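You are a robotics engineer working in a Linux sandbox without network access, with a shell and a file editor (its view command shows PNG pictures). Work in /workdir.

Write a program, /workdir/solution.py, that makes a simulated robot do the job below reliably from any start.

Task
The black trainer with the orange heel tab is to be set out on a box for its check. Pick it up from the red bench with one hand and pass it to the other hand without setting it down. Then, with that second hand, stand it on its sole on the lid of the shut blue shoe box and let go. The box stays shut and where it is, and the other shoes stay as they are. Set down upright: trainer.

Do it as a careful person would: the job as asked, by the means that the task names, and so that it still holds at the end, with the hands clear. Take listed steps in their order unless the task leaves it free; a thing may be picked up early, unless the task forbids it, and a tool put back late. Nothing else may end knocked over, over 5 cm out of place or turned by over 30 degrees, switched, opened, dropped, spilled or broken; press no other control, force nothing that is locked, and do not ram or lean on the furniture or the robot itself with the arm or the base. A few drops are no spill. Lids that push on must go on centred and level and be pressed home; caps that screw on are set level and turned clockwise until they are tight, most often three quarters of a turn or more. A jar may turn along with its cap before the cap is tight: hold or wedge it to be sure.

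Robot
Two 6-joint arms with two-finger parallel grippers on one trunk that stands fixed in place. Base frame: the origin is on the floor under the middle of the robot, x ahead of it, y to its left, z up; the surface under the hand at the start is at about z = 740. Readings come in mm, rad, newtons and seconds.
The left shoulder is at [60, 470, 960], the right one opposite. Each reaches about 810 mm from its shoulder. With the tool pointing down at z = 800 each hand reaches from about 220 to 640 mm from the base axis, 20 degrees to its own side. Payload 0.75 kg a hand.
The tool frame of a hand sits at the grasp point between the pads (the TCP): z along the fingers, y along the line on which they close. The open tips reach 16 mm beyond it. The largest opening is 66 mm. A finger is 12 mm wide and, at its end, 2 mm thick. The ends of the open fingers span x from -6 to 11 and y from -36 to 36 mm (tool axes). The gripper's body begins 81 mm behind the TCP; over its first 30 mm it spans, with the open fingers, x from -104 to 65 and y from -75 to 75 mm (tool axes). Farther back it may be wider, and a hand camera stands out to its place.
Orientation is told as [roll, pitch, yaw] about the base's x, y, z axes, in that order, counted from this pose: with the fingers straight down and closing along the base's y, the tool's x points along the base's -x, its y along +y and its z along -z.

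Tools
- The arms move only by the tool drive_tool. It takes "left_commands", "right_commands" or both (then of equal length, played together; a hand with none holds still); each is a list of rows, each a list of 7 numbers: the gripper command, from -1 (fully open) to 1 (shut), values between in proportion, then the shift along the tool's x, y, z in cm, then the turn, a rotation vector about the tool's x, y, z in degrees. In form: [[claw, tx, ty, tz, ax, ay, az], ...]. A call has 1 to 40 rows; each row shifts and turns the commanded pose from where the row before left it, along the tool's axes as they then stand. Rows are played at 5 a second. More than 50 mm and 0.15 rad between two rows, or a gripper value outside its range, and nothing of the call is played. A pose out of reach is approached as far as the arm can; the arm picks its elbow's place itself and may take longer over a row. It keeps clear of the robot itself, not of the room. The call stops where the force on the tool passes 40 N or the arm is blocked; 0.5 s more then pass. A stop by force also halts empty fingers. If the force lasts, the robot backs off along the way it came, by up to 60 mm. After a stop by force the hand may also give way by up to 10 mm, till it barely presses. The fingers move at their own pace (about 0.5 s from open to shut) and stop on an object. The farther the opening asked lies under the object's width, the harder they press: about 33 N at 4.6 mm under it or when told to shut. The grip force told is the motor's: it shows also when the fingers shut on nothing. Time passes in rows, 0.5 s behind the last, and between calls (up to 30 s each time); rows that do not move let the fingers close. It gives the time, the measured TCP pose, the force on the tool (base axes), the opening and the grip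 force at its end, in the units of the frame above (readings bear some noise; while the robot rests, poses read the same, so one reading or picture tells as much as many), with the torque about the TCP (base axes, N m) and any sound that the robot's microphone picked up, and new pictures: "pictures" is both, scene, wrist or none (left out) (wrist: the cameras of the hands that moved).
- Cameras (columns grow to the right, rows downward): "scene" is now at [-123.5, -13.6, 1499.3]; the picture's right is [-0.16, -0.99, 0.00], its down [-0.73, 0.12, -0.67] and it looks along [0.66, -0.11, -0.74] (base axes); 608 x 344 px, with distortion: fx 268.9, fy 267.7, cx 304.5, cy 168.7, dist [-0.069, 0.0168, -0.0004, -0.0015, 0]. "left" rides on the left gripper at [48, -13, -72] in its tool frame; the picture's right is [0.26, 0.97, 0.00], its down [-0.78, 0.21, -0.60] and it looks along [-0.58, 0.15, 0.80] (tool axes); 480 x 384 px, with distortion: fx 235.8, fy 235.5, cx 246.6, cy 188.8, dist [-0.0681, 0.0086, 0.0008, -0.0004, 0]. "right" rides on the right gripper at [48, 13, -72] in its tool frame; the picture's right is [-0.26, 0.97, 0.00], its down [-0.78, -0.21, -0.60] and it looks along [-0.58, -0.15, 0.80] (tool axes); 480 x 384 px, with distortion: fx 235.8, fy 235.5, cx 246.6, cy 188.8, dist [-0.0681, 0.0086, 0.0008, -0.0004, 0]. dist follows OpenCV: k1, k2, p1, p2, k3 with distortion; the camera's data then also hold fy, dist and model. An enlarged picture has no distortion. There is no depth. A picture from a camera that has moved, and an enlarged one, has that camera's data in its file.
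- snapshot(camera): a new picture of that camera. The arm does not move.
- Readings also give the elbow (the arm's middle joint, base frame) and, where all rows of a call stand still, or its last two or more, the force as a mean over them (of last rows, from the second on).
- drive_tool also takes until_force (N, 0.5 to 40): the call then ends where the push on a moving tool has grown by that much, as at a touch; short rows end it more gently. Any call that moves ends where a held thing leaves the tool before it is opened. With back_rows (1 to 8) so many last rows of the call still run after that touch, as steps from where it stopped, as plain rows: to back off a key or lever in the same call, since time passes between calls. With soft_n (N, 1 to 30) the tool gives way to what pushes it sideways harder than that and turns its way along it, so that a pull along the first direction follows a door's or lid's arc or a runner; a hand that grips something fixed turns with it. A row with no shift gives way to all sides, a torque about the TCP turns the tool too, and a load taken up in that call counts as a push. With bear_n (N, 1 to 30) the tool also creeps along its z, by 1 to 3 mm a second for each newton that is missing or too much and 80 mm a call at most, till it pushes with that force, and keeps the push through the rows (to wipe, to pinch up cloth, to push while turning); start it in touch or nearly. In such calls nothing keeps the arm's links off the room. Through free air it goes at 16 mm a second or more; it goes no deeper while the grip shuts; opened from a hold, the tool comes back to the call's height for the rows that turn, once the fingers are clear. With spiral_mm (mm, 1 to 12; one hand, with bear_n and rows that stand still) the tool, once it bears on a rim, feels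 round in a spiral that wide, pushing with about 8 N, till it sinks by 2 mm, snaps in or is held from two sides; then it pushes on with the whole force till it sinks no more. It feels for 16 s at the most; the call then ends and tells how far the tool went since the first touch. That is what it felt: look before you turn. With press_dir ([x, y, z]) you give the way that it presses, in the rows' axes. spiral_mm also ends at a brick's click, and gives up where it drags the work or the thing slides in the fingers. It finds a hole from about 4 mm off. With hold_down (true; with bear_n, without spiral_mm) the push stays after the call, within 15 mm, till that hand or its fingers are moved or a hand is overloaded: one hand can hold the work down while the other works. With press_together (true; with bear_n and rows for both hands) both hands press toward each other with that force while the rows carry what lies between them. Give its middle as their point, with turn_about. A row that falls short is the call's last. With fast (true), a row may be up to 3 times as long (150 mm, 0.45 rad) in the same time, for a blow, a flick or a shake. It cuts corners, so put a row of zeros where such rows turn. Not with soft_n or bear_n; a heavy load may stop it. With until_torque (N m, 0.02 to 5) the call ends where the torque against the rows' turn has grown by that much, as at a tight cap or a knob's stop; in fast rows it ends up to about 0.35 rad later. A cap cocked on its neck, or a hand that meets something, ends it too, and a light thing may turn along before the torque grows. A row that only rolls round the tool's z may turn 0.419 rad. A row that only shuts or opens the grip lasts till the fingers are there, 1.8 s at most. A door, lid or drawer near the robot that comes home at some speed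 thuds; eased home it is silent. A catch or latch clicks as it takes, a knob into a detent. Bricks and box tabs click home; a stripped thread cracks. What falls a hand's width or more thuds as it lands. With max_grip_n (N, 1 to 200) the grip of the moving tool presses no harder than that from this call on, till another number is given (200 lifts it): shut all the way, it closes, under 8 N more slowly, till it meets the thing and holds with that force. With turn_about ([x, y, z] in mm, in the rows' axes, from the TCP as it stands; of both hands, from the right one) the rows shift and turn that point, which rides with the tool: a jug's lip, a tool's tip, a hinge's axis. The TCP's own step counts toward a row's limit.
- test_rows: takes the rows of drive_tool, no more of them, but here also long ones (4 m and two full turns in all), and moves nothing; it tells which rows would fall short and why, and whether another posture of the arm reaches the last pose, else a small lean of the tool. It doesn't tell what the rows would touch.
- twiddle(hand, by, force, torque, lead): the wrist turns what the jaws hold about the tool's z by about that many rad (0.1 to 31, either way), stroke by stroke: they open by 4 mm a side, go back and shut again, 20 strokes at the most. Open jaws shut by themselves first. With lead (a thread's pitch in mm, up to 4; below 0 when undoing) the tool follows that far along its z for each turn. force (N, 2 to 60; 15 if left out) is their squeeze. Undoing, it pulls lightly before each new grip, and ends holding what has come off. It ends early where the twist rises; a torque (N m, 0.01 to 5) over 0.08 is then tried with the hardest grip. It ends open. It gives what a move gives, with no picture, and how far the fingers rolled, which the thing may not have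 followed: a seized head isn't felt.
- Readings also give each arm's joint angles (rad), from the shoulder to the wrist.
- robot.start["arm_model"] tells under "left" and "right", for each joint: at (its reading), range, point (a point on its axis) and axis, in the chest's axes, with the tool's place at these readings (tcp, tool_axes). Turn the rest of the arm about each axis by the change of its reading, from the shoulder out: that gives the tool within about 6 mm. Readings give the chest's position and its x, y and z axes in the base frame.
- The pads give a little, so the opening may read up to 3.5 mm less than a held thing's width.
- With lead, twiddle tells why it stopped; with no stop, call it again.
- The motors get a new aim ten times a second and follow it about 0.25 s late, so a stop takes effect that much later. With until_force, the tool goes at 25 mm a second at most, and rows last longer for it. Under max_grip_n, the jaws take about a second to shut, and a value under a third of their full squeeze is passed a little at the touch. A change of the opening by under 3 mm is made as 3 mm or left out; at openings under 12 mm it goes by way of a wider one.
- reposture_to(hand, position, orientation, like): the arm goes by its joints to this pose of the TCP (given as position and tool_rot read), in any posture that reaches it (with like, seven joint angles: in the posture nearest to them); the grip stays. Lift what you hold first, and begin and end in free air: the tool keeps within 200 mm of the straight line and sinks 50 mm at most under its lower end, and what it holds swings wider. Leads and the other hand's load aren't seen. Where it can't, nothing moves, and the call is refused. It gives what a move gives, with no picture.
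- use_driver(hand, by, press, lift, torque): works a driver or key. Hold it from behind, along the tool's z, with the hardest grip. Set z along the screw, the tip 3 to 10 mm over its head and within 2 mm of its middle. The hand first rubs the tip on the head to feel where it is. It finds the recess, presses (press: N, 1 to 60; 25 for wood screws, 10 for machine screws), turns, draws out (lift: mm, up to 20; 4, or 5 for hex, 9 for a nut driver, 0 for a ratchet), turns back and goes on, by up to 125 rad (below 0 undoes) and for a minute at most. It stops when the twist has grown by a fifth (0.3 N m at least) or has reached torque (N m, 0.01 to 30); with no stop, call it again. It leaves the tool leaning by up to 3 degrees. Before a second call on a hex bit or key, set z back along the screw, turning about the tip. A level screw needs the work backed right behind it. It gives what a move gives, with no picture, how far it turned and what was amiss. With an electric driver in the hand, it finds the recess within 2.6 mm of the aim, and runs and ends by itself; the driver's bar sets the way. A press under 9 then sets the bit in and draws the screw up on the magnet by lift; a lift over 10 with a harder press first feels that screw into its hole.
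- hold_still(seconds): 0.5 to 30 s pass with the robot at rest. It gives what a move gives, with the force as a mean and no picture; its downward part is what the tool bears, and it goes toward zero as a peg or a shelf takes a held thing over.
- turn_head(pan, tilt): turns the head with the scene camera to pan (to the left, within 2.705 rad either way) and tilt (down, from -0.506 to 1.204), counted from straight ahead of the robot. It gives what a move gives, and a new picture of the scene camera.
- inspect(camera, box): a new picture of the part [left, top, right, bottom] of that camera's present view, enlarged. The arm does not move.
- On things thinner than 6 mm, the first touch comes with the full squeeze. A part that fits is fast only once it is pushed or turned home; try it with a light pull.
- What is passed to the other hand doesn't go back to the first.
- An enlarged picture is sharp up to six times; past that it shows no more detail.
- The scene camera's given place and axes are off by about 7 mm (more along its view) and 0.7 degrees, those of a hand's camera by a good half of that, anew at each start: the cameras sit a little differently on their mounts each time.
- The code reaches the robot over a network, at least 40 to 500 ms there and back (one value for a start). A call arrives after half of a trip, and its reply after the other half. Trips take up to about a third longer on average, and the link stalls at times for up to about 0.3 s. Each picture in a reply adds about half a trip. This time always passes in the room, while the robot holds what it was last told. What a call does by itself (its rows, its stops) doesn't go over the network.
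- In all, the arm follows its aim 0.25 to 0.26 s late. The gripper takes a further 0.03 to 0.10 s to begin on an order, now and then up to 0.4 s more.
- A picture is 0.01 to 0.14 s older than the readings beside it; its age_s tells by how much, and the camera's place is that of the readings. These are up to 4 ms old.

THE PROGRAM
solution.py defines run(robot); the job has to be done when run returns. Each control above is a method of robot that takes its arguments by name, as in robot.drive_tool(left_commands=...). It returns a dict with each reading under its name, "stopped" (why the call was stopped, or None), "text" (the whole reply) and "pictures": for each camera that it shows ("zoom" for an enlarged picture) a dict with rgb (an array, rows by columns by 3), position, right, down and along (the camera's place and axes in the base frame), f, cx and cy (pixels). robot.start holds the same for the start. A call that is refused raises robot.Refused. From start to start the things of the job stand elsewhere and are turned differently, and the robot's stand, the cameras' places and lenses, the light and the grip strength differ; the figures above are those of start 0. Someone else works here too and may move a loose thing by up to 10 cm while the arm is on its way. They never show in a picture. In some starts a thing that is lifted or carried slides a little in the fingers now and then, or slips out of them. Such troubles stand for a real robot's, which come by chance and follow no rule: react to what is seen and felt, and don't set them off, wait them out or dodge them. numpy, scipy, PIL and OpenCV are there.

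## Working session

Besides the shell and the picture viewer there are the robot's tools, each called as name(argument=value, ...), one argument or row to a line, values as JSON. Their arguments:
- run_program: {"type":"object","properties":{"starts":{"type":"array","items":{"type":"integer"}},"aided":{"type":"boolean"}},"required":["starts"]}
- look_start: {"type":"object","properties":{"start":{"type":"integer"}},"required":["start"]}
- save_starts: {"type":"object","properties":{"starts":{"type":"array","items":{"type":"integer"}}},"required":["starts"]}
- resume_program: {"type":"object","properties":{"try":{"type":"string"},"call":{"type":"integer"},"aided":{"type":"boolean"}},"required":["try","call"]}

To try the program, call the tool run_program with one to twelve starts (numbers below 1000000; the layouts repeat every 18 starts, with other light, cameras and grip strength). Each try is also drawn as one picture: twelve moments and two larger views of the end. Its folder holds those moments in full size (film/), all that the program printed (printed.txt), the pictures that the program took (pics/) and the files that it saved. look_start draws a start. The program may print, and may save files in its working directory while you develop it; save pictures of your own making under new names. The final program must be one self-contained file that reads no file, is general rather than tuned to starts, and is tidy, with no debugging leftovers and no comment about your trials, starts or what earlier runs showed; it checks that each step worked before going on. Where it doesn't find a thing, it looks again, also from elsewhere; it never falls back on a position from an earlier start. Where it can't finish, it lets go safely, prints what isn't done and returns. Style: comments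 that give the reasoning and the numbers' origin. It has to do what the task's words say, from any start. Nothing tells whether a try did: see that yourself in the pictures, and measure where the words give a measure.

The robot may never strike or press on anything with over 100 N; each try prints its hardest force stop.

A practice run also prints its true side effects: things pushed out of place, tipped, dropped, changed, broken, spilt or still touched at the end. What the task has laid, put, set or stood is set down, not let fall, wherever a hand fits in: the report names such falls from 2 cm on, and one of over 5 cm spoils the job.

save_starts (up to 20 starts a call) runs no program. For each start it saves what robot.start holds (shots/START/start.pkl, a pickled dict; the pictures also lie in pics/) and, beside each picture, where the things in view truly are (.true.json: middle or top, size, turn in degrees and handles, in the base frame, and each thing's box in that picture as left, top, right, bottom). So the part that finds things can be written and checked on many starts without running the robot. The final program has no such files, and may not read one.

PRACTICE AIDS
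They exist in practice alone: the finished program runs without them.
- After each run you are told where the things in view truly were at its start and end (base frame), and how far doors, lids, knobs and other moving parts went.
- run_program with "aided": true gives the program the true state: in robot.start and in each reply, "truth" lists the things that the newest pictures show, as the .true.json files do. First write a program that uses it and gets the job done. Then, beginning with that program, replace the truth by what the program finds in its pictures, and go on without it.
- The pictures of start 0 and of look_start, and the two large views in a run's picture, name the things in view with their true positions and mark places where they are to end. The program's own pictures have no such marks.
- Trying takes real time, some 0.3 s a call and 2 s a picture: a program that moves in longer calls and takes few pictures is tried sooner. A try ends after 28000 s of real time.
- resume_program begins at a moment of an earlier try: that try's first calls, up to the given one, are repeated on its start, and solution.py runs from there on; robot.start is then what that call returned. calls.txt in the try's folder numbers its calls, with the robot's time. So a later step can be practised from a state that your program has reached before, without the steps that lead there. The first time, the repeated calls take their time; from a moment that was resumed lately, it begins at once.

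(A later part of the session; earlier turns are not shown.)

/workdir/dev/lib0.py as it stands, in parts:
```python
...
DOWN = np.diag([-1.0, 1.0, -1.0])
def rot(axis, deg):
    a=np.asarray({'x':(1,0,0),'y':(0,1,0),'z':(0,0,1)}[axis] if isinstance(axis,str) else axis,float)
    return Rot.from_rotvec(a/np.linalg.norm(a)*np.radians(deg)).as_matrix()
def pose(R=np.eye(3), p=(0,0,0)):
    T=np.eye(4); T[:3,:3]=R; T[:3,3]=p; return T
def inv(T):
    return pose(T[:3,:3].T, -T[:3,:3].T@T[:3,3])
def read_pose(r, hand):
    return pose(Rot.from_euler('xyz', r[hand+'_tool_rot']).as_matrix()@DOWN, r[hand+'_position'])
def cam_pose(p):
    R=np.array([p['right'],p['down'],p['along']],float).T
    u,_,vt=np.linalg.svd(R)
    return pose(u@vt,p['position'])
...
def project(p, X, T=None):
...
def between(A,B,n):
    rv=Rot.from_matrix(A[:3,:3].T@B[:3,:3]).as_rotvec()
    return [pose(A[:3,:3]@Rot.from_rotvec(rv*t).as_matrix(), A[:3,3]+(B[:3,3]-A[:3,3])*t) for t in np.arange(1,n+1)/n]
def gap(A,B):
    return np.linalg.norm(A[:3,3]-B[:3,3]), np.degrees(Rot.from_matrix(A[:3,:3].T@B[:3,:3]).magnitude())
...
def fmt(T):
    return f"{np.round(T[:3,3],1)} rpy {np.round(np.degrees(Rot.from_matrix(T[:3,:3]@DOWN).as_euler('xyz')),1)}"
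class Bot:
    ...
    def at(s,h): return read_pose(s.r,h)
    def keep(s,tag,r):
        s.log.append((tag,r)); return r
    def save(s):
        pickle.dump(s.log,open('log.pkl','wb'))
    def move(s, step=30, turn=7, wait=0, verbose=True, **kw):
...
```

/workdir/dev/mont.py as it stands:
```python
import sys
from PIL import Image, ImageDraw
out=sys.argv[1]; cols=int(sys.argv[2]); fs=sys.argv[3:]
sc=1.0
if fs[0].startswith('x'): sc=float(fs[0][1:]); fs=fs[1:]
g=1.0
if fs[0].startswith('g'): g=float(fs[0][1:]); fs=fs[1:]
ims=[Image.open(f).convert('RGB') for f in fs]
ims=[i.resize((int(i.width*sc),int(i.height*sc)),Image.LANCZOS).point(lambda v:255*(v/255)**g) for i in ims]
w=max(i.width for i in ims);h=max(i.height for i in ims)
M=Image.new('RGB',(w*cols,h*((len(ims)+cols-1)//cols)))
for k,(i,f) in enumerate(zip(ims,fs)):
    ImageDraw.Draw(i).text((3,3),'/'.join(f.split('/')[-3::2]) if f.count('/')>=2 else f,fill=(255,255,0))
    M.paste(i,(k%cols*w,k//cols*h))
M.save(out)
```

View /tmp/a.png

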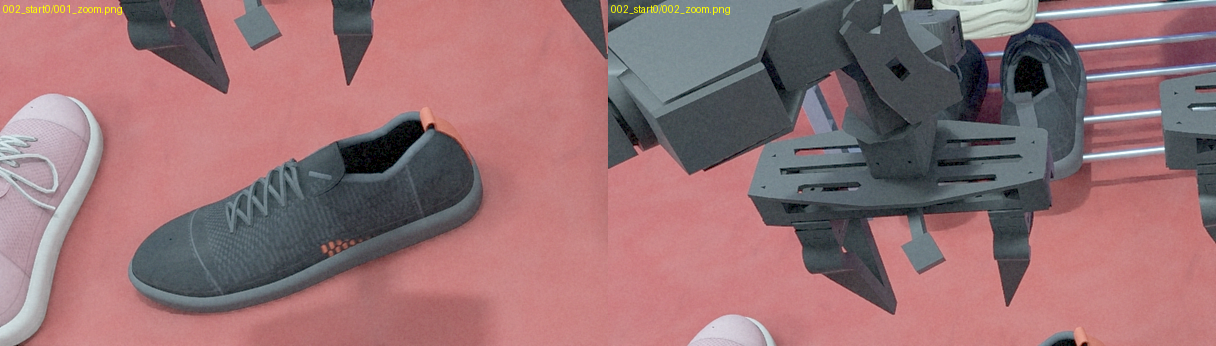

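View /tmp/b.png

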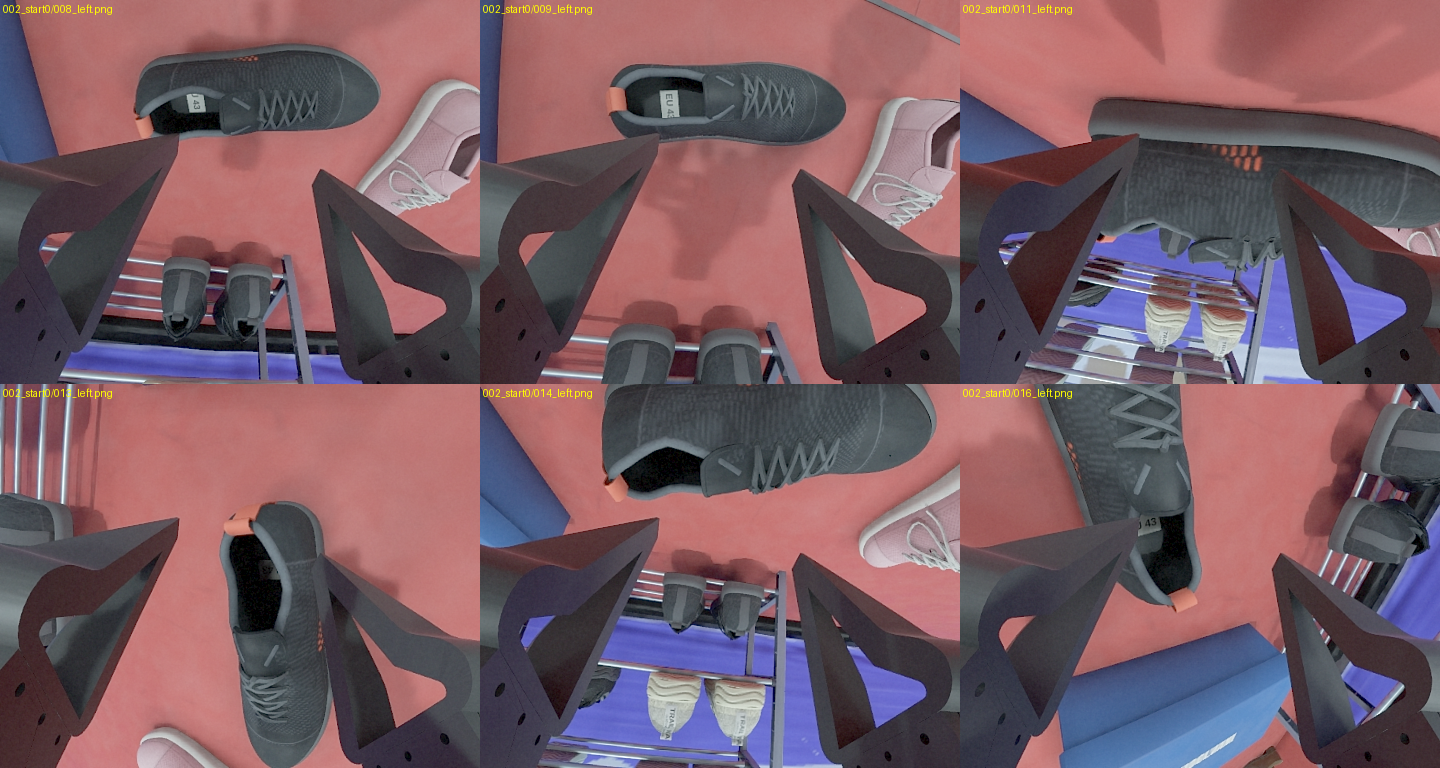

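```bash
cd /workdir/dev && cat >> lib0.py <<'EOF'
class Arm:
    def __init__(s, start, hand):
        m=start['arm_model'][hand]
        s.m=m; s.chest=np.array(start['chest position'])
        P=np.array(m['point'])
        s.shoulder=P[1]+s.chest
        s.upper=np.linalg.norm(P[3]-P[1]); s.fore=np.linalg.norm(P[5]-P[3]); s.tool=np.linalg.norm(np.array(m['tcp'])-P[5])
        s.sign=m['axis'][0][2]
        s.range=np.delete(np.array(m['range']),2,0)
        e=P[3]-P[1]
        s.crank=np.arctan2(np.cross([0,0,1],e)@m['axis'][1],e[2])-m['at'][1]
    def fk(s,q):
        m=s.m; T=np.eye(4)
        for a,p,q0,qi in zip(m['axis'],m['point'],m['at'],q):
            R=Rot.from_rotvec(np.array(a)*(qi-q0)).as_matrix()
            T=T@pose(R,np.array(p)-R@p)
        return pose(p=s.chest)@T@pose(np.array(m['tool_axes']).T,m['tcp'])
    def ik(s,T):
        z=T[:3,2]; w=T[:3,3]-s.tool*z-s.shoulder
        d=np.linalg.norm(w)
        if d>s.upper+s.fore-1: return None
        az=np.arctan2(w[1],w[0]); lean=np.arctan2(np.hypot(w[0],w[1]),w[2])
        a=np.arccos((s.upper**2+d*d-s.fore**2)/(2*s.upper*d)); b=np.arccos((s.fore**2+d*d-s.upper**2)/(2*s.fore*d))
        F=rot('z',np.degrees(az))@rot('y',np.degrees(lean+b))
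        L=F.T@T[:3,:3]
        q5=np.arctan2(L[1,2],L[0,2]); q6=np.arccos(np.clip(L[2,2],-1,1)); q7=np.arctan2(L[2,1],-L[2,0])
        return np.array([s.sign*az,lean-a-s.crank,a+b+s.crank,s.sign*q5,q6,s.sign*q7])
    def ok(s,T):
        q=s.ik(T)
        return q is not None and (q>s.range[:,0]+0.08).all() and (q<s.range[:,1]-0.08).all() and q[2]>0.5 and q[4]>0.25
    def path_ok(s,A,B):
        last=s.ik(A)
        for T in between(A,B,30):
            if not s.ok(T): return False
            q=s.ik(T)
            if last is not None and np.abs(q-last).max()>1: return False
            last=q
        return True
def shoe_truth(r):
    for t in r['truth']:
        if t['name'].startswith('orange'):
            return pose(rot('z',t['yaw']),[t['centre'][0],t['centre'][1],t['foot_top_z'][0]]),t
    return None,None
EOF
cat > t_ik.py <<'EOF'
from lib0 import *
L=pickle.load(open('../runs/002_start0/log.pkl','rb'))
st=L[0][1]
for h in('left','right'):
    a=Arm(st,h); print(a.upper,a.fore,a.tool,a.crank,a.shoulder)
    for tag,r in L:
        if tag=='zoom':continue
        T=read_pose(r,h)
        print(np.round(a.ik(T)-np.delete(r[h+'_joint angles'],2),3) if a.ik(T) is not None else None, np.round(gap(a.fk(r[h+'_joint angles']),T),2), r[h+'_joint angles'])
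for s in range(18):
    r=pickle.load(open(f'../shots/{s}/start.pkl','rb'))
    for h in ('left','right'):
        C=inv(read_pose(r,h))@cam_pose(r['pictures'][h]); p=r['pictures'][h]
        print(s,h,np.round(C[:3,3],1),np.round(C[:3,2],2),np.round(C[:3,0],2),p['f'],p['rgb'].shape)
EOF
python3 t_ik.py
```

```text
305.8884437176403 300.04089721236335 199.71745041432908 0.19579816376005132 [ 60.2 470.  960.1]
[ 0.001  0.     0.001 -0.002 -0.001 -0.   ] [0.5  0.13] [0.888, 0.199, 0.0, 1.365, 0.0, 1.59, 0.887]
[ 0.001 -0.001  0.001 -0.    -0.002  0.001] [0.47 0.11] [0.689, 0.309, 0.0, 1.503, 0.003, 1.321, 0.691]
[-0.    -0.005  0.01  -0.001 -0.005 -0.002] [0.31 0.03] [0.508, 0.97, 0.0, 0.429, 0.246, 2.115, 0.592]
[ 0.001 -0.009  0.017 -0.004 -0.011 -0.002] [0.21 0.16] [0.503, 1.019, 0.0, 0.339, 0.269, 2.168, 0.604]
[-0.     0.     0.    -0.003 -0.     0.003] [0.17 0.04] [1.063, 0.457, 0.0, 2.208, -1.543, 0.651, 2.454]
[ 0.001  0.001  0.    -0.001  0.     0.003] [0.6  0.07] [0.791, 0.178, 0.0, 1.986, -0.037, 0.358, 2.274]
[ 0.002  0.     0.001 -0.008 -0.     0.009] [0.82 0.04] [0.745, 0.281, 0.0, 1.962, 0.065, 0.246, 2.147]
[ 0.002  0.    -0.     0.001  0.     0.001] [0.83 0.1 ] [0.867, 0.148, 0.0, 1.988, -0.562, 0.754, 1.243]
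[ 0.001 -0.     0.001  0.001 -0.002  0.002] [0.77 0.13] [0.836, 0.091, 0.0, 2.093, -0.656, 0.866, -0.278]
[0.001 0.    0.001 0.    0.001 0.   ] [0.68 0.13] [0.895, 0.393, 0.0, 1.733, -0.637, 0.93, -0.26]
[-0.001 -0.    -0.    -0.002  0.001  0.001] [0.22 0.05] [0.291, 0.094, 0.0, 2.459, 1.454, 0.208, -2.759]
305.8771158488324 299.9906831886617 199.7130441408372 0.19602260359570645 [  60.2 -470.   960.1]
[ 0.001  0.001 -0.    -0.001  0.001  0.001] [0.36 0.12] [1.061, 0.367, 0.0, 0.958, 0.0, 1.827, 1.058]
[ 0.    -0.001  0.002 -0.    -0.001  0.001] [0.53 0.05] [0.452, -0.288, 0.0, 1.785, 0.01, 1.653, 0.454]
[-0.    -0.     0.002 -0.    -0.002  0.001] [0.58 0.05] [0.452, -0.29, 0.0, 1.787, 0.01, 1.653, 0.454]
[-0.    -0.001  0.002 -0.    -0.002  0.001] [0.62 0.05] [0.452, -0.29, 0.0, 1.787, 0.01, 1.653, 0.454]
[ 0.001 -0.001  0.001 -0.    -0.002  0.001] [0.22 0.07] [0.45, -0.291, 0.0, 1.789, 0.012, 1.653, 0.454]
[ 0.001  0.    -0.    -0.    -0.002  0.   ] [0.33 0.07] [0.45, -0.293, 0.0, 1.791, 0.012, 1.653, 0.454]
[ 0.001 -0.001  0.    -0.001 -0.002  0.001] [0.22 0.12] [0.45, -0.293, 0.0, 1.791, 0.012, 1.653, 0.454]
[ 0.     0.     0.    -0.001 -0.001  0.   ] [0.29 0.05] [0.45, -0.295, 0.0, 1.791, 0.012, 1.653, 0.454]
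[-0.001 -0.001  0.001  0.001 -0.001 -0.001] [0.09 0.1 ] [0.45, -0.295, 0.0, 1.791, 0.012, 1.653, 0.454]
[-0.    -0.     0.002  0.    -0.002 -0.   ] [0.38 0.06] [0.45, -0.297, 0.0, 1.791, 0.012, 1.653, 0.454]
[-0.    -0.001  0.001  0.    -0.002 -0.   ] [0.18 0.06] [0.45, -0.297, 0.0, 1.791, 0.012, 1.653, 0.454]
0 left [ 50.1 -12.5 -72.8] [-0.58  0.15  0.8 ] [0.26 0.97 0.  ] 235.8 (384, 480, 3)
0 right [ 48.3  12.9 -71.9] [-0.58 -0.15  0.8 ] [-0.26  0.97 -0.  ] 235.8 (384, 480, 3)
1 left [ 49.8 -14.3 -72.8] [-0.58  0.15  0.8 ] [0.26 0.97 0.  ] 235.8 (384, 480, 3)
1 right [ 48.6  13.  -71.9] [-0.58 -0.15  0.8 ] [-0.25  0.97  0.  ] 235.8 (384, 480, 3)
2 left [ 46.8 -12.7 -72.9] [-0.58  0.15  0.8 ] [0.25 0.97 0.  ] 235.8 (384, 480, 3)
2 right [ 48.2  12.5 -72.2] [-0.58 -0.15  0.8 ] [-0.26  0.97  0.  ] 235.8 (384, 480, 3)
3 left [ 50.4 -13.4 -72.9] [-0.58  0.15  0.8 ] [ 0.26  0.97 -0.  ] 235.8 (384, 480, 3)
3 right [ 48.4  13.1 -72. ] [-0.58 -0.15  0.8 ] [-0.26  0.97 -0.  ] 235.8 (384, 480, 3)
4 left [ 49.8 -13.6 -72.6] [-0.58  0.15  0.8 ] [ 0.26  0.97 -0.  ] 235.8 (384, 480, 3)
4 right [ 48.5  13.2 -72.1] [-0.58 -0.15  0.8 ] [-0.26  0.97 -0.  ] 235.8 (384, 480, 3)
5 left [ 49.  -13.9 -72.5] [-0.58  0.15  0.8 ] [ 0.26  0.97 -0.  ] 235.8 (384, 480, 3)
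5 right [ 48.5  13.3 -72.1] [-0.58 -0.15  0.8 ] [-0.26  0.97 -0.  ] 235.8 (384, 480, 3)
6 left [ 49.4 -13.9 -72.8] [-0.58  0.15  0.8 ] [ 0.26  0.97 -0.  ] 235.8 (384, 480, 3)
6 right [ 48.6  13.4 -72.1] [-0.58 -0.15  0.8 ] [-0.25  0.97 -0.  ] 235.8 (384, 480, 3)
7 left [ 49.5 -12.3 -72.8] [-0.58  0.15  0.8 ] [0.26 0.97 0.  ] 235.8 (384, 480, 3)
7 right [ 48.4  13.2 -72. ] [-0.58 -0.15  0.8 ] [-0.26  0.97  0.  ] 235.8 (384, 480, 3)
8 left [ 46.8 -12.8 -73. ] [-0.58  0.15  0.8 ] [ 0.26  0.97 -0.  ] 235.8 (384, 480, 3)
8 right [ 48.6  12.4 -72.2] [-0.58 -0.15  0.8 ] [-0.26  0.97  0.  ] 235.8 (384, 480, 3)
9 left [ 46.3 -13.4 -72.8] [-0.58  0.15  0.8 ] [0.26 0.97 0.  ] 235.8 (384, 480, 3)
9 right [ 48.2  12.3 -71.9] [-0.58 -0.15  0.8 ] [-0.26  0.97  0.  ] 235.8 (384, 480, 3)
10 left [ 49.2 -11.3 -72.7] [-0.58  0.15  0.8 ] [0.26 0.97 0.  ] 235.8 (384, 480, 3)
10 right [ 48.1  12.9 -72.3] [-0.58 -0.15  0.8 ] [-0.26  0.97  0.  ] 235.8 (384, 480, 3)
11 left [ 50.1 -13.1 -72.8] [-0.58  0.15  0.8 ] [0.26 0.97 0.  ] 235.8 (384, 480, 3)
11 right [ 48.2  13.2 -72.2] [-0.58 -0.15  0.8 ] [-0.26  0.97 -0.  ] 235.8 (384, 480, 3)
12 left [ 47.9 -11.6 -72.9] [-0.58  0.15  0.8 ] [ 0.26  0.97 -0.  ] 235.8 (384, 480, 3)
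12 right [ 48.2  12.5 -72. ] [-0.58 -0.15  0.8 ] [-0.26  0.97 -0.  ] 235.8 (384, 480, 3)
13 left [ 48.1 -10.9 -73. ] [-0.58  0.15  0.8 ] [ 0.25  0.97 -0.  ] 235.8 (384, 480, 3)
13 right [ 48.3  12.7 -72.1] [-0.58 -0.15  0.8 ] [-0.26  0.97 -0.  ] 235.8 (384, 480, 3)
14 left [ 48.  -14.9 -73. ] [-0.57  0.15  0.8 ] [ 0.26  0.97 -0.  ] 235.8 (384, 480, 3)
14 right [ 48.9  12.9 -72.1] [-0.57 -0.15  0.8 ] [-0.26  0.97 -0.  ] 235.8 (384, 480, 3)
15 left [ 48.9 -11.2 -72.9] [-0.58  0.15  0.8 ] [0.26 0.97 0.  ] 235.8 (384, 480, 3)
15 right [ 48.2  12.6 -71.9] [-0.58 -0.15  0.8 ] [-0.26  0.97 -0.  ] 235.8 (384, 480, 3)
16 left [ 48.2 -14.6 -72.8] [-0.58  0.15  0.8 ] [ 0.26  0.97 -0.  ] 235.8 (384, 480, 3)
16 right [ 48.5  13.  -72.3] [-0.58 -0.15  0.8 ] [-0.26  0.97  0.  ] 235.8 (384, 480, 3)
17 left [ 48.3 -14.6 -72.9] [-0.58  0.15  0.8 ] [ 0.26  0.97 -0.  ] 235.8 (384, 480, 3)
17 right [ 48.9  13.2 -72.1] [-0.58 -0.15  0.8 ] [-0.26  0.97 -0.  ] 235.8 (384, 480, 3)
```

```bash
cd /workdir/dev && cat > e2.py <<'EOF'
def run(robot):
    b=Bot(robot)
    b.keep('start',robot.start)
    sc=robot.start['pictures']['scene']
    S,_=shoe_truth(robot.start)
    things=[t for t in robot.start['truth']]
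    def zoom(P,half,tag):
        u,v=project(sc,P)[0]
        r=robot.inspect(camera='scene',box=[int(u-half),int(v-half*0.566),int(u+half),int(v+half*0.566)])
        r.update({k:v for k,v in b.r.items() if k not in r})
        b.keep(tag,r)
    A=Arm(robot.start,'left')
    C=inv(b.at('left'))@cam_pose(robot.start['pictures']['left'])
    def rep(T):
        q=A.ik(T)
        b.r=robot.reposture_to(hand='left',position=T[:3,3].tolist(),orientation=Rot.from_matrix(T[:3,:3]@DOWN).as_euler('xyz').tolist(),like=np.insert(q,2,0).tolist())
        b.cmd['left']=T
        print('rep',b.r['time'],fmt(T),fmt(b.at('left')),b.r['stopped'])
    b.move(right=pose(DOWN,[300,-450,1090]),left=pose(DOWN,[330,400,1090]))
    c=S[:3,3]+[0,0,45]
    zoom(c,75,'shoezoom')
    P=np.array([250,330,1000.])
    v=P-sc['position']; v/=np.linalg.norm(v)
    P=np.array([280,-30,1000.]); v=P+[0,70,0]-sc['position']; v/=np.linalg.norm(v)
    z=np.array([0,-1.,0]); z-=v*(z@v); z/=np.linalg.norm(z)
    R=np.array([-v,np.cross(z,-v),z]).T
    rep(pose(R,P))
    for ang,claw in [(0,-1),(0,0),(0,1),(45,-1),(90,-1),(90,1),(170,-1)]:
        b.claw['left']=claw
        b.move(left=pose(R@rot('z',ang),P),wait=3,pictures='wrist'); b.keep('gripwrist',b.r)
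        zoom(P-z*80,85,'gripzoom')
    home=pose(DOWN,[330,250,1080])
    rep(home)
    body=np.array([[x,y,z,1] for x in(-104,0,75) for y in(-75,0,75) for z in(-81,-130)]+[[0,y,z,1] for y in(-40,40) for z in(16,-30)]+[[x,y,-220,1] for x in(-50,50) for y in(-50,50)]).T
    def clear(T):
        W=(T@body)[:3].T
        if W[:,2].min()<770 or W[:,0].max()>things[1]['centre'][0]+170: return False
        for t in things:
            L=np.abs((W-t['centre'])@rot('z',t['yaw']))-np.array(t['size'])/2
            if (L.max(1)<45).any(): return False
        return True
    d=np.array([0,(70-188.8)/235.5,1]); d/=np.linalg.norm(d)
    Fc=np.array([[1,0,0],np.cross(d,[1,0,0]),d]).T
    for el in(8,25,50,70,89):
        for az in range(0,360,45 if el<60 else 90):
            u=S[:3,:3]@rot('z',az)@rot('y',-el)@[1,0,0]
            side=S[:3,:3]@rot('z',az)@[0,1,0]
            F=np.array([side,np.cross(-u,side),-u]).T
            rolls=(0,180,20,-20,160,200)
            if az%180==0 and el>40: rolls=(90,-90)+rolls
            for roll in rolls:
                T=pose(F@rot('z',roll)@Fc.T,c+u*290)@inv(C)
                U=T.copy(); U[2,3]=max(U[2,3],1030)
                if clear(T) and A.ok(T) and A.path_ok(T,U):
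                    try: rep(U)
                    except robot.Refused as e: print(e); continue
                    b.keep('view',b.move(left=T,wait=2,pictures='wrist'))
                    print('view',el,az,roll)
                    b.move(left=U,verbose=False)
                    break
    b.save()
EOF
cat lib0.py e2.py > ../solution.py
```

```text
(no output)
```

run_program(
  starts=[0,12],
  aided=true,
)

```text
start 0: the program ran to its end; ended at 154 s after 72 calls; force stops 0; side effects: none; picture: runs/003_start0/film.png
truly, at the start (base frame, mm): orange-tabbed trainer middle [424.0, 211.0, 792.0], turned 105.0 degrees; box lid middle [512.0, -150.0, 842.0], turned 0.0 degrees; shoe box middle [512.0, -150.0, 798.0], turned 0.0 degrees; gym shoe middle [472.0, 448.0, 790.0], turned 0.0 degrees
truly, at the end (base frame, mm): orange-tabbed trainer middle [424.0, 211.0, 792.0], turned 105.0 degrees; box lid middle [512.0, -150.0, 842.0], turned 0.0 degrees; gym shoe middle [472.0, 448.0, 790.0], turned 0.0 degrees; trail shoe middle [838.0, 281.0, 1017.0], turned 1.0 degrees; trail shoe middle [840.0, 169.0, 1017.0], turned -1.0 degrees; green-striped trainer middle [831.0, 169.0, 1186.0], turned -1.0 degrees; green-striped trainer middle [830.0, 282.0, 1187.0], turned 0.0 degrees; mesh trainer middle [838.0, 271.0, 841.0], turned 1.0 degrees; mesh trainer middle [841.0, 158.0, 842.0], turned 1.0 degrees; shoe rack middle [859.0, 50.0, 1090.0], turned -90.0 degrees; shoe box middle [512.0, -150.0, 798.0], turned 0.0 degrees
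11.6] rpy [   5.8  -30.3 -135.6] None
t=104.3 left goal [476.  302.5 970.1] rpy [   8.5  -29.  -137.1] at [474.7 301.7 963.3] rpy [   7.5  -29.5 -136.6] F [10.8, -0.9, 5.0] M [-0.04, 0.39, -0.18] w 65.6 g 0.0
view 50 315 180
rep 108.8 [ 442.7  289.5 1030. ] rpy [-21.9   3.9  -2.4] [ 445.3  289.8 1015. ] rpy [-21.2   6.2  -2.7] None
t=110.6 left goal [442.7 289.5 982.1] rpy [-21.9   3.9  -2.4] at [442.7 290.3 978.9] rpy [-21.7   4.4  -2. ] F [6.1, -0.2, 6.7] M [0.18, 0.37, -0.17] w 65.6 g 0.1
view 70 0 90
rep 114.8 [ 319.8  183.8 1030. ] rpy [ -8.4  28.8 178. ] [ 320.3  182.3 1018.2] rpy [ -9.9  27.7 178. ] None
t=116.8 left goal [319.8 183.8 968.7] rpy [ -8.4  28.8 178. ] at [319.4 183.6 967.6] rpy [ -8.6  28.5 177.9] F [1.4, -3.2, 7.0] M [0.35, 0.21, 0.24] w 65.6 g 0.0
view 70 90 0
rep 120.9 [ 405.3  132.5 1030. ] rpy [-21.9   3.9 177.6] [ 403.8  132.3 1023.2] rpy [-22.7   3.3 177.7] None
t=122.6 left goal [405.3 132.5 982.1] rpy [-21.9   3.9 177.6] at [404.8 130.9 965.4] rpy [-23.5   2.4 177.3] F [15.3, -20.2, 5.1] M [0.36, 0.24, 0.08] w 65.6 g 0.1
view 70 180 90
rep 125.9 [ 458.1  220.9 1030. ] rpy [  2.6  -9.8 179.9] [ 459.7  219.4 1009.9] rpy [   0.8  -12.  -179.7] None
t=127.7 left goal [458.1 220.9 995. ] rpy [  2.6  -9.8 179.9] at [457.6 220.  974.3] rpy [   1.1  -12.2 -179.7] F [22.8, -14.5, 4.9] M [0.22, 0.35, -0.01] w 65.6 g 0.0
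view 70 270 180
rep 132.7 [ 460.3  223.8 1030. ] rpy [-3.5  9.3 -0.2] [ 461.7  222.2 1009.6] rpy [-2.2 11.5 -0.5] None
t=134.6 left goal [460.3 223.8 994.4] rpy [-3.5  9.3 -0.2] at [460.7 222.4 975.4] rpy [-2.4 11.4  0. ] F [21.6, -12.8, 5.1] M [0.2, 0.43, -0.04] w 65.6 g 0.0
view 89 0 90
rep 139.4 [ 383.2  200.8 1030. ] rpy [ -2.8  10.5 179.9] [ 384.9  200.  1015.3] rpy [  -4.2    8.9 -179.7] None
t=141.2 left goal [383.2 200.8 993.7] rpy [ -2.8  10.5 179.9] at [383.  201.2 985.2] rpy [ -3.7   9.4 179.8] F [8.1, -8.3, 5.1] M [0.31, 0.32, 0.08] w 65.6 g 0.0
view 89 90 0
rep 143.9 [ 387.7  198.2 1030. ] rpy [ -3.5   9.3 179.8] [ 385.2  199.2 1023.6] rpy [ -4.1   8.8 179.7] None
t=145.7 left goal [387.7 198.2 994.4] rpy [ -3.5   9.3 179.8] at [386.8 197.1 993.3] rpy [ -3.6   9.  179.6] F [1.5, -2.7, 7.1] M [0.24, 0.37, 0.06] w 65.6 g 0.1
view 89 180 90
rep 150.5 [ 464.8  221.2 1030. ] rpy [-2.8 10.5 -0.1] [ 463.8  221.  1023.2] rpy [-2.2 11.4 -0.3] None
t=152.2 left goal [464.8 221.2 993.7] rpy [-2.8 10.5 -0.1] at [464.3 220.3 984.3] rpy [-2.1 11.8  0. ] F [13.4, -7.0, 7.0] M [0.21, 0.38, -0.02] w 65.6 g 0.0
view 89 270 0

start 12: the program ran to its end; ended at 148 s after 81 calls; force stops 0; side effects: none; picture: runs/003_start12/film.png
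truly, at the start (base frame, mm): orange-tabbed trainer middle [357.0, 158.0, 792.0], turned 24.0 degrees; box lid middle [460.0, -229.0, 842.0], turned 0.0 degrees; shoe box middle [460.0, -229.0, 798.0], turned 0.0 degrees
truly, at the end (base frame, mm): orange-tabbed trainer middle [357.0, 158.0, 792.0], turned 24.0 degrees; box lid middle [460.0, -229.0, 842.0], turned 0.0 degrees; gym shoe middle [420.0, 369.0, 790.0], turned 0.0 degrees; shoe box middle [460.0, -229.0, 798.0], turned 0.0 degrees
rpy [ -6.3 -30.3  74.6] [ 306.7   60.3 1024.4] rpy [ -5.7 -31.   74. ] None
t=107.6 left goal [307.7  60.7 967.7] rpy [ -6.3 -30.3  74.6] at [306.8  60.4 949.7] rpy [ -4.7 -32.2  73.6] F [8.7, -25.0, 2.3] M [0.39, 0.05, 0.12] w 65.9 g 0.0
view 50 225 160
rep 110.6 [ 408.9  220.5 1030. ] rpy [ 17.3  14.1 103. ] [ 410.6  219.7 1012.2] rpy [ 19.1  12.3 103.4] None
t=112.0 left goal [408.9 220.5 981.7] rpy [ 17.3  14.1 103. ] at [409.3 220.4 974.4] rpy [ 18.1  13.2 103.1] F [8.4, -4.4, 5.3] M [0.23, 0.3, -0.15] w 65.9 g 0.1
view 70 0 -90
rep 114.8 [ 315.2  254.9 1030. ] rpy [-8.5 28.8 97. ] [ 317.1  254.3 1021.7] rpy [-6.8 27.6 97.9] None
t=116.4 left goal [315.2 254.9 969.8] rpy [-8.5 28.8 97. ] at [315.7 255.6 970.1] rpy [-8.4 28.5 97. ] F [1.5, 0.8, 6.9] M [0.24, 0.35, -0.2] w 65.9 g 0.1
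view 70 90 0
rep 120.2 [ 305.1   95.5 1030. ] rpy [ 17.3  14.1 -77. ] [ 304.5   97.1 1024.2] rpy [ 16.8  14.7 -76.6] None
t=121.6 left goal [305.1  95.5 981.7] rpy [ 17.3  14.1 -77. ] at [305.7  96.3 980.2] rpy [ 17.   14.6 -77. ] F [1.1, -1.5, 6.3] M [0.41, 0.06, 0.07] w 65.9 g 0.0
view 70 180 -90
rep 125.5 [ 373.5  123.9 1030. ] rpy [ 2.6 -9.8 98.9] [ 371.9  124.2 1024. ] rpy [  2.9 -10.4  98.3] None
t=127.0 left goal [373.5 123.9 994.4] rpy [ 2.6 -9.8 98.9] at [373.1 123.9 985.6] rpy [  3.2 -10.9  98.4] F [7.2, -9.3, 6.8] M [0.38, 0.15, -0.02] w 65.9 g 0.1
view 70 270 180
rep 131.1 [ 373.9  126.1 1030. ] rpy [ -3.6   9.3 -81.3] [ 372.5  126.1 1024.3] rpy [ -4.1  10.2 -81. ] None
t=132.5 left goal [373.9 126.1 994.7] rpy [ -3.6   9.3 -81.3] at [373.3 125.6 984.5] rpy [ -4.4  10.5 -81.6] F [9.6, -11.5, 6.3] M [0.41, 0.18, 0.01] w 65.9 g 0.2
view 89 0 90
rep 136.6 [ 342.   194.7 1030. ] rpy [-2.9 10.5 98.9] [ 343.2  192.9 1015.8] rpy [-1.6  8.6 98.6] None
t=138.0 left goal [342.  194.7 994.1] rpy [-2.9 10.5 98.9] at [341.4 195.1 988. ] rpy [-2.3  9.5 99. ] F [6.9, -6.4, 4.6] M [0.36, 0.27, -0.03] w 65.9 g 0.0
view 89 90 0
rep 139.9 [ 340.1  189.9 1030. ] rpy [-3.6  9.3 98.7] [ 340.3  190.9 1016.4] rpy [-2.5  7.9 99.2] None
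t=141.3 left goal [340.1 189.9 994.7] rpy [-3.6  9.3 98.7] at [340.3 191.1 993.1] rpy [-3.4  8.8 98.8] F [1.9, -2.1, 5.8] M [0.28, 0.23, -0.02] w 65.9 g 0.1
view 89 180 90
rep 145.4 [ 372.   121.3 1030. ] rpy [ -2.9  10.5 -81.1] [ 372.1  122.1 1023.8] rpy [ -3.2  11.3 -80.8] None
t=146.9 left goal [372.  121.3 994.1] rpy [ -2.9  10.5 -81.1] at [372.6 121.3 984.3] rpy [ -3.5  11.8 -81.2] F [9.8, -10.5, 5.6] M [0.34, 0.32, -0.02] w 65.9 g 0.1
view 89 270 0
```

```bash
cd /workdir; P=runs/003_start0/pics; ls $P | grep png | tr '\n' ' '; grep ^view runs/003_start*/printed.txt | cut -d: -f2 | tr '\n' ';'; python3 dev/mont.py /tmp/a.png 2 g0.6 $(ls $P/*zoom.png | tail -7 | head -6);  python3 dev/mont.py /tmp/b.png 6 x0.55 g0.6 $(ls $P/*left.png)
```

```text
000_left.png 000_right.png 000_scene.png 002_zoom.png 005_left.png 006_zoom.png 007_left.png 008_zoom.png 010_left.png 011_zoom.png 012_left.png 014_zoom.png 015_left.png 016_zoom.png 017_left.png 019_zoom.png 020_left.png 021_zoom.png 025_left.png 029_left.png 034_left.png 038_left.png 042_left.png 046_left.png 050_left.png 054_left.png 058_left.png 062_left.png 066_left.png 070_left.png 074_left.png 077_left.png 081_left.png 085_left.png 089_left.png 093_left.png view 8 90 180;view 25 0 180;view 25 45 180;view 25 90 180;view 25 315 160;view 50 0 90;view 50 45 180;view 50 90 0;view 50 135 180;view 50 315 180;view 70 0 90;view 70 90 0;view 70 180 90;view 70 270 180;view 89 0 90;view 89 90 0;view 89 180 90;view 89 270 0;view 8 45 180;view 8 135 180;view 8 180 180;view 25 45 180;view 25 90 180;view 25 135 160;view 25 180 160;view 50 0 180;view 50 45 0;view 50 90 0;view 50 135 0;view 50 180 -90;view 50 225 160;view 70 0 -90;view 70 90 0;view 70 180 -90;view 70 270 180;view 89 0 90;view 89 90 0;view 89 180 90;view 89 270 0;
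```

View /tmp/a.png

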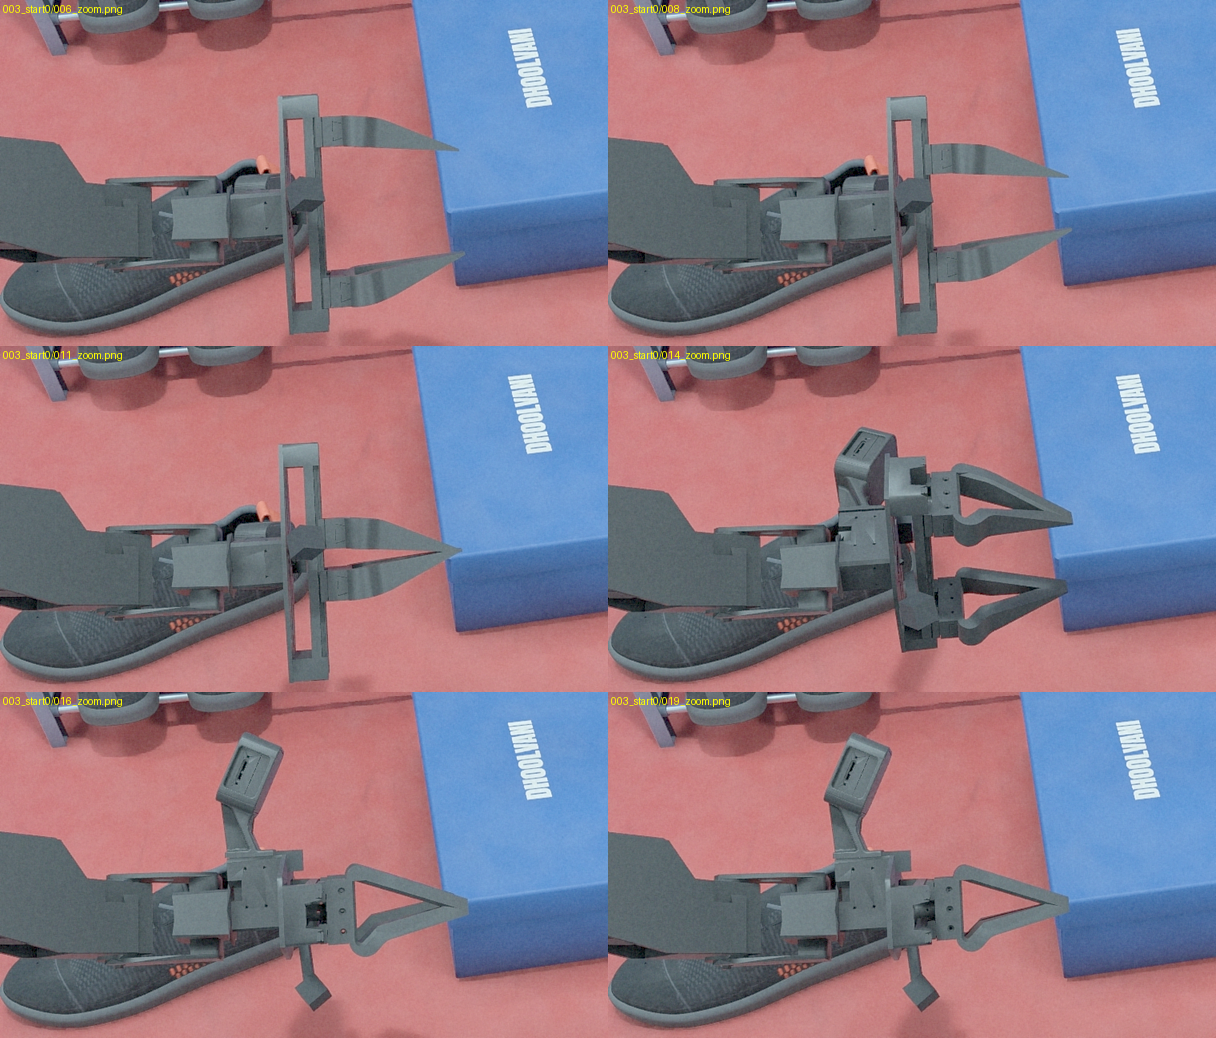

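View /tmp/b.png

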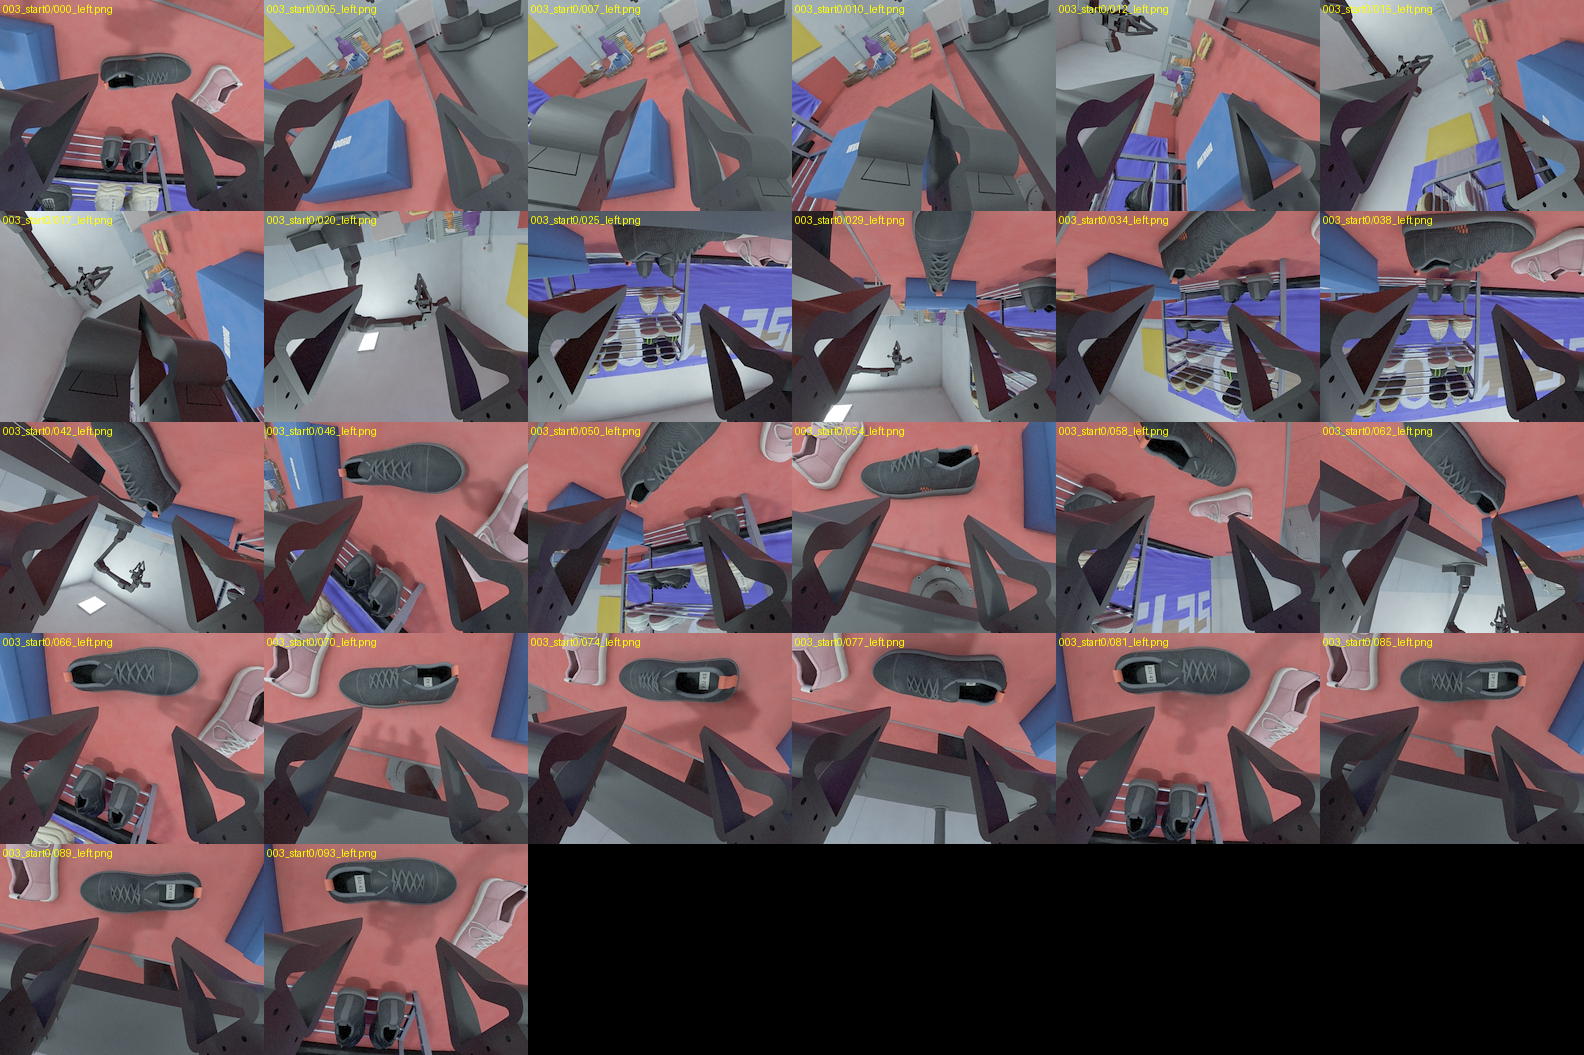

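```bash
cd /workdir/dev && cat > e3.py <<'EOF'
def run(robot):
    b=Bot(robot)
    b.keep('start',robot.start)
    S,_=shoe_truth(robot.start)
    b.keep('parked',b.move(right=pose(DOWN,[300,-480,1090]),left=pose(DOWN,[300,560,1090]),pictures='scene',verbose=False))
    c=S[:3,3]+[0,0,45]
    sc=robot.start['pictures']['scene']
    d=c-sc['position']
    r=b.keep('head',robot.turn_head(pan=float(np.arctan2(d[1],d[0])),tilt=float(np.arctan2(-d[2],np.hypot(d[0],d[1])))))
    sc=r['pictures']['scene']
    uv=project(sc,np.array([[x,y,z] for x in(-139,139) for y in(-45,45) for z in(0,100)])@S[:3,:3].T+S[:3,3])
    b.keep('shoezoom',robot.inspect(camera='scene',box=[int(v) for v in np.r_[uv.min(0)-3,uv.max(0)+3]]))
    b.keep('head0',robot.turn_head(pan=0.1,tilt=0.9))
    b.save()
EOF
cat lib0.py e3.py > ../solution.py
cd ..; P=runs/003_start12/pics;  python3 - <<'EOF'
import glob
from PIL import Image
fs=sorted(glob.glob('/workdir/runs/003_start12/pics/*left.png'))[8:]
fs=[fs[i] for i in (1,2,4,6,9,17)]+['/workdir/runs/003_start0/pics/029_left.png','/workdir/runs/003_start0/pics/025_left.png']
M=Image.new('RGB',(1500,1600))
for k,f in enumerate(fs):
    M.paste(Image.open(f).crop((100,0,400,160)).resize((750,400),Image.LANCZOS).point(lambda v:255*(v/255)**0.55).rotate(180),(k%2*750,k//2*400))
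M.save('/tmp/a.png')
EOF
```

```text
(no output)
```

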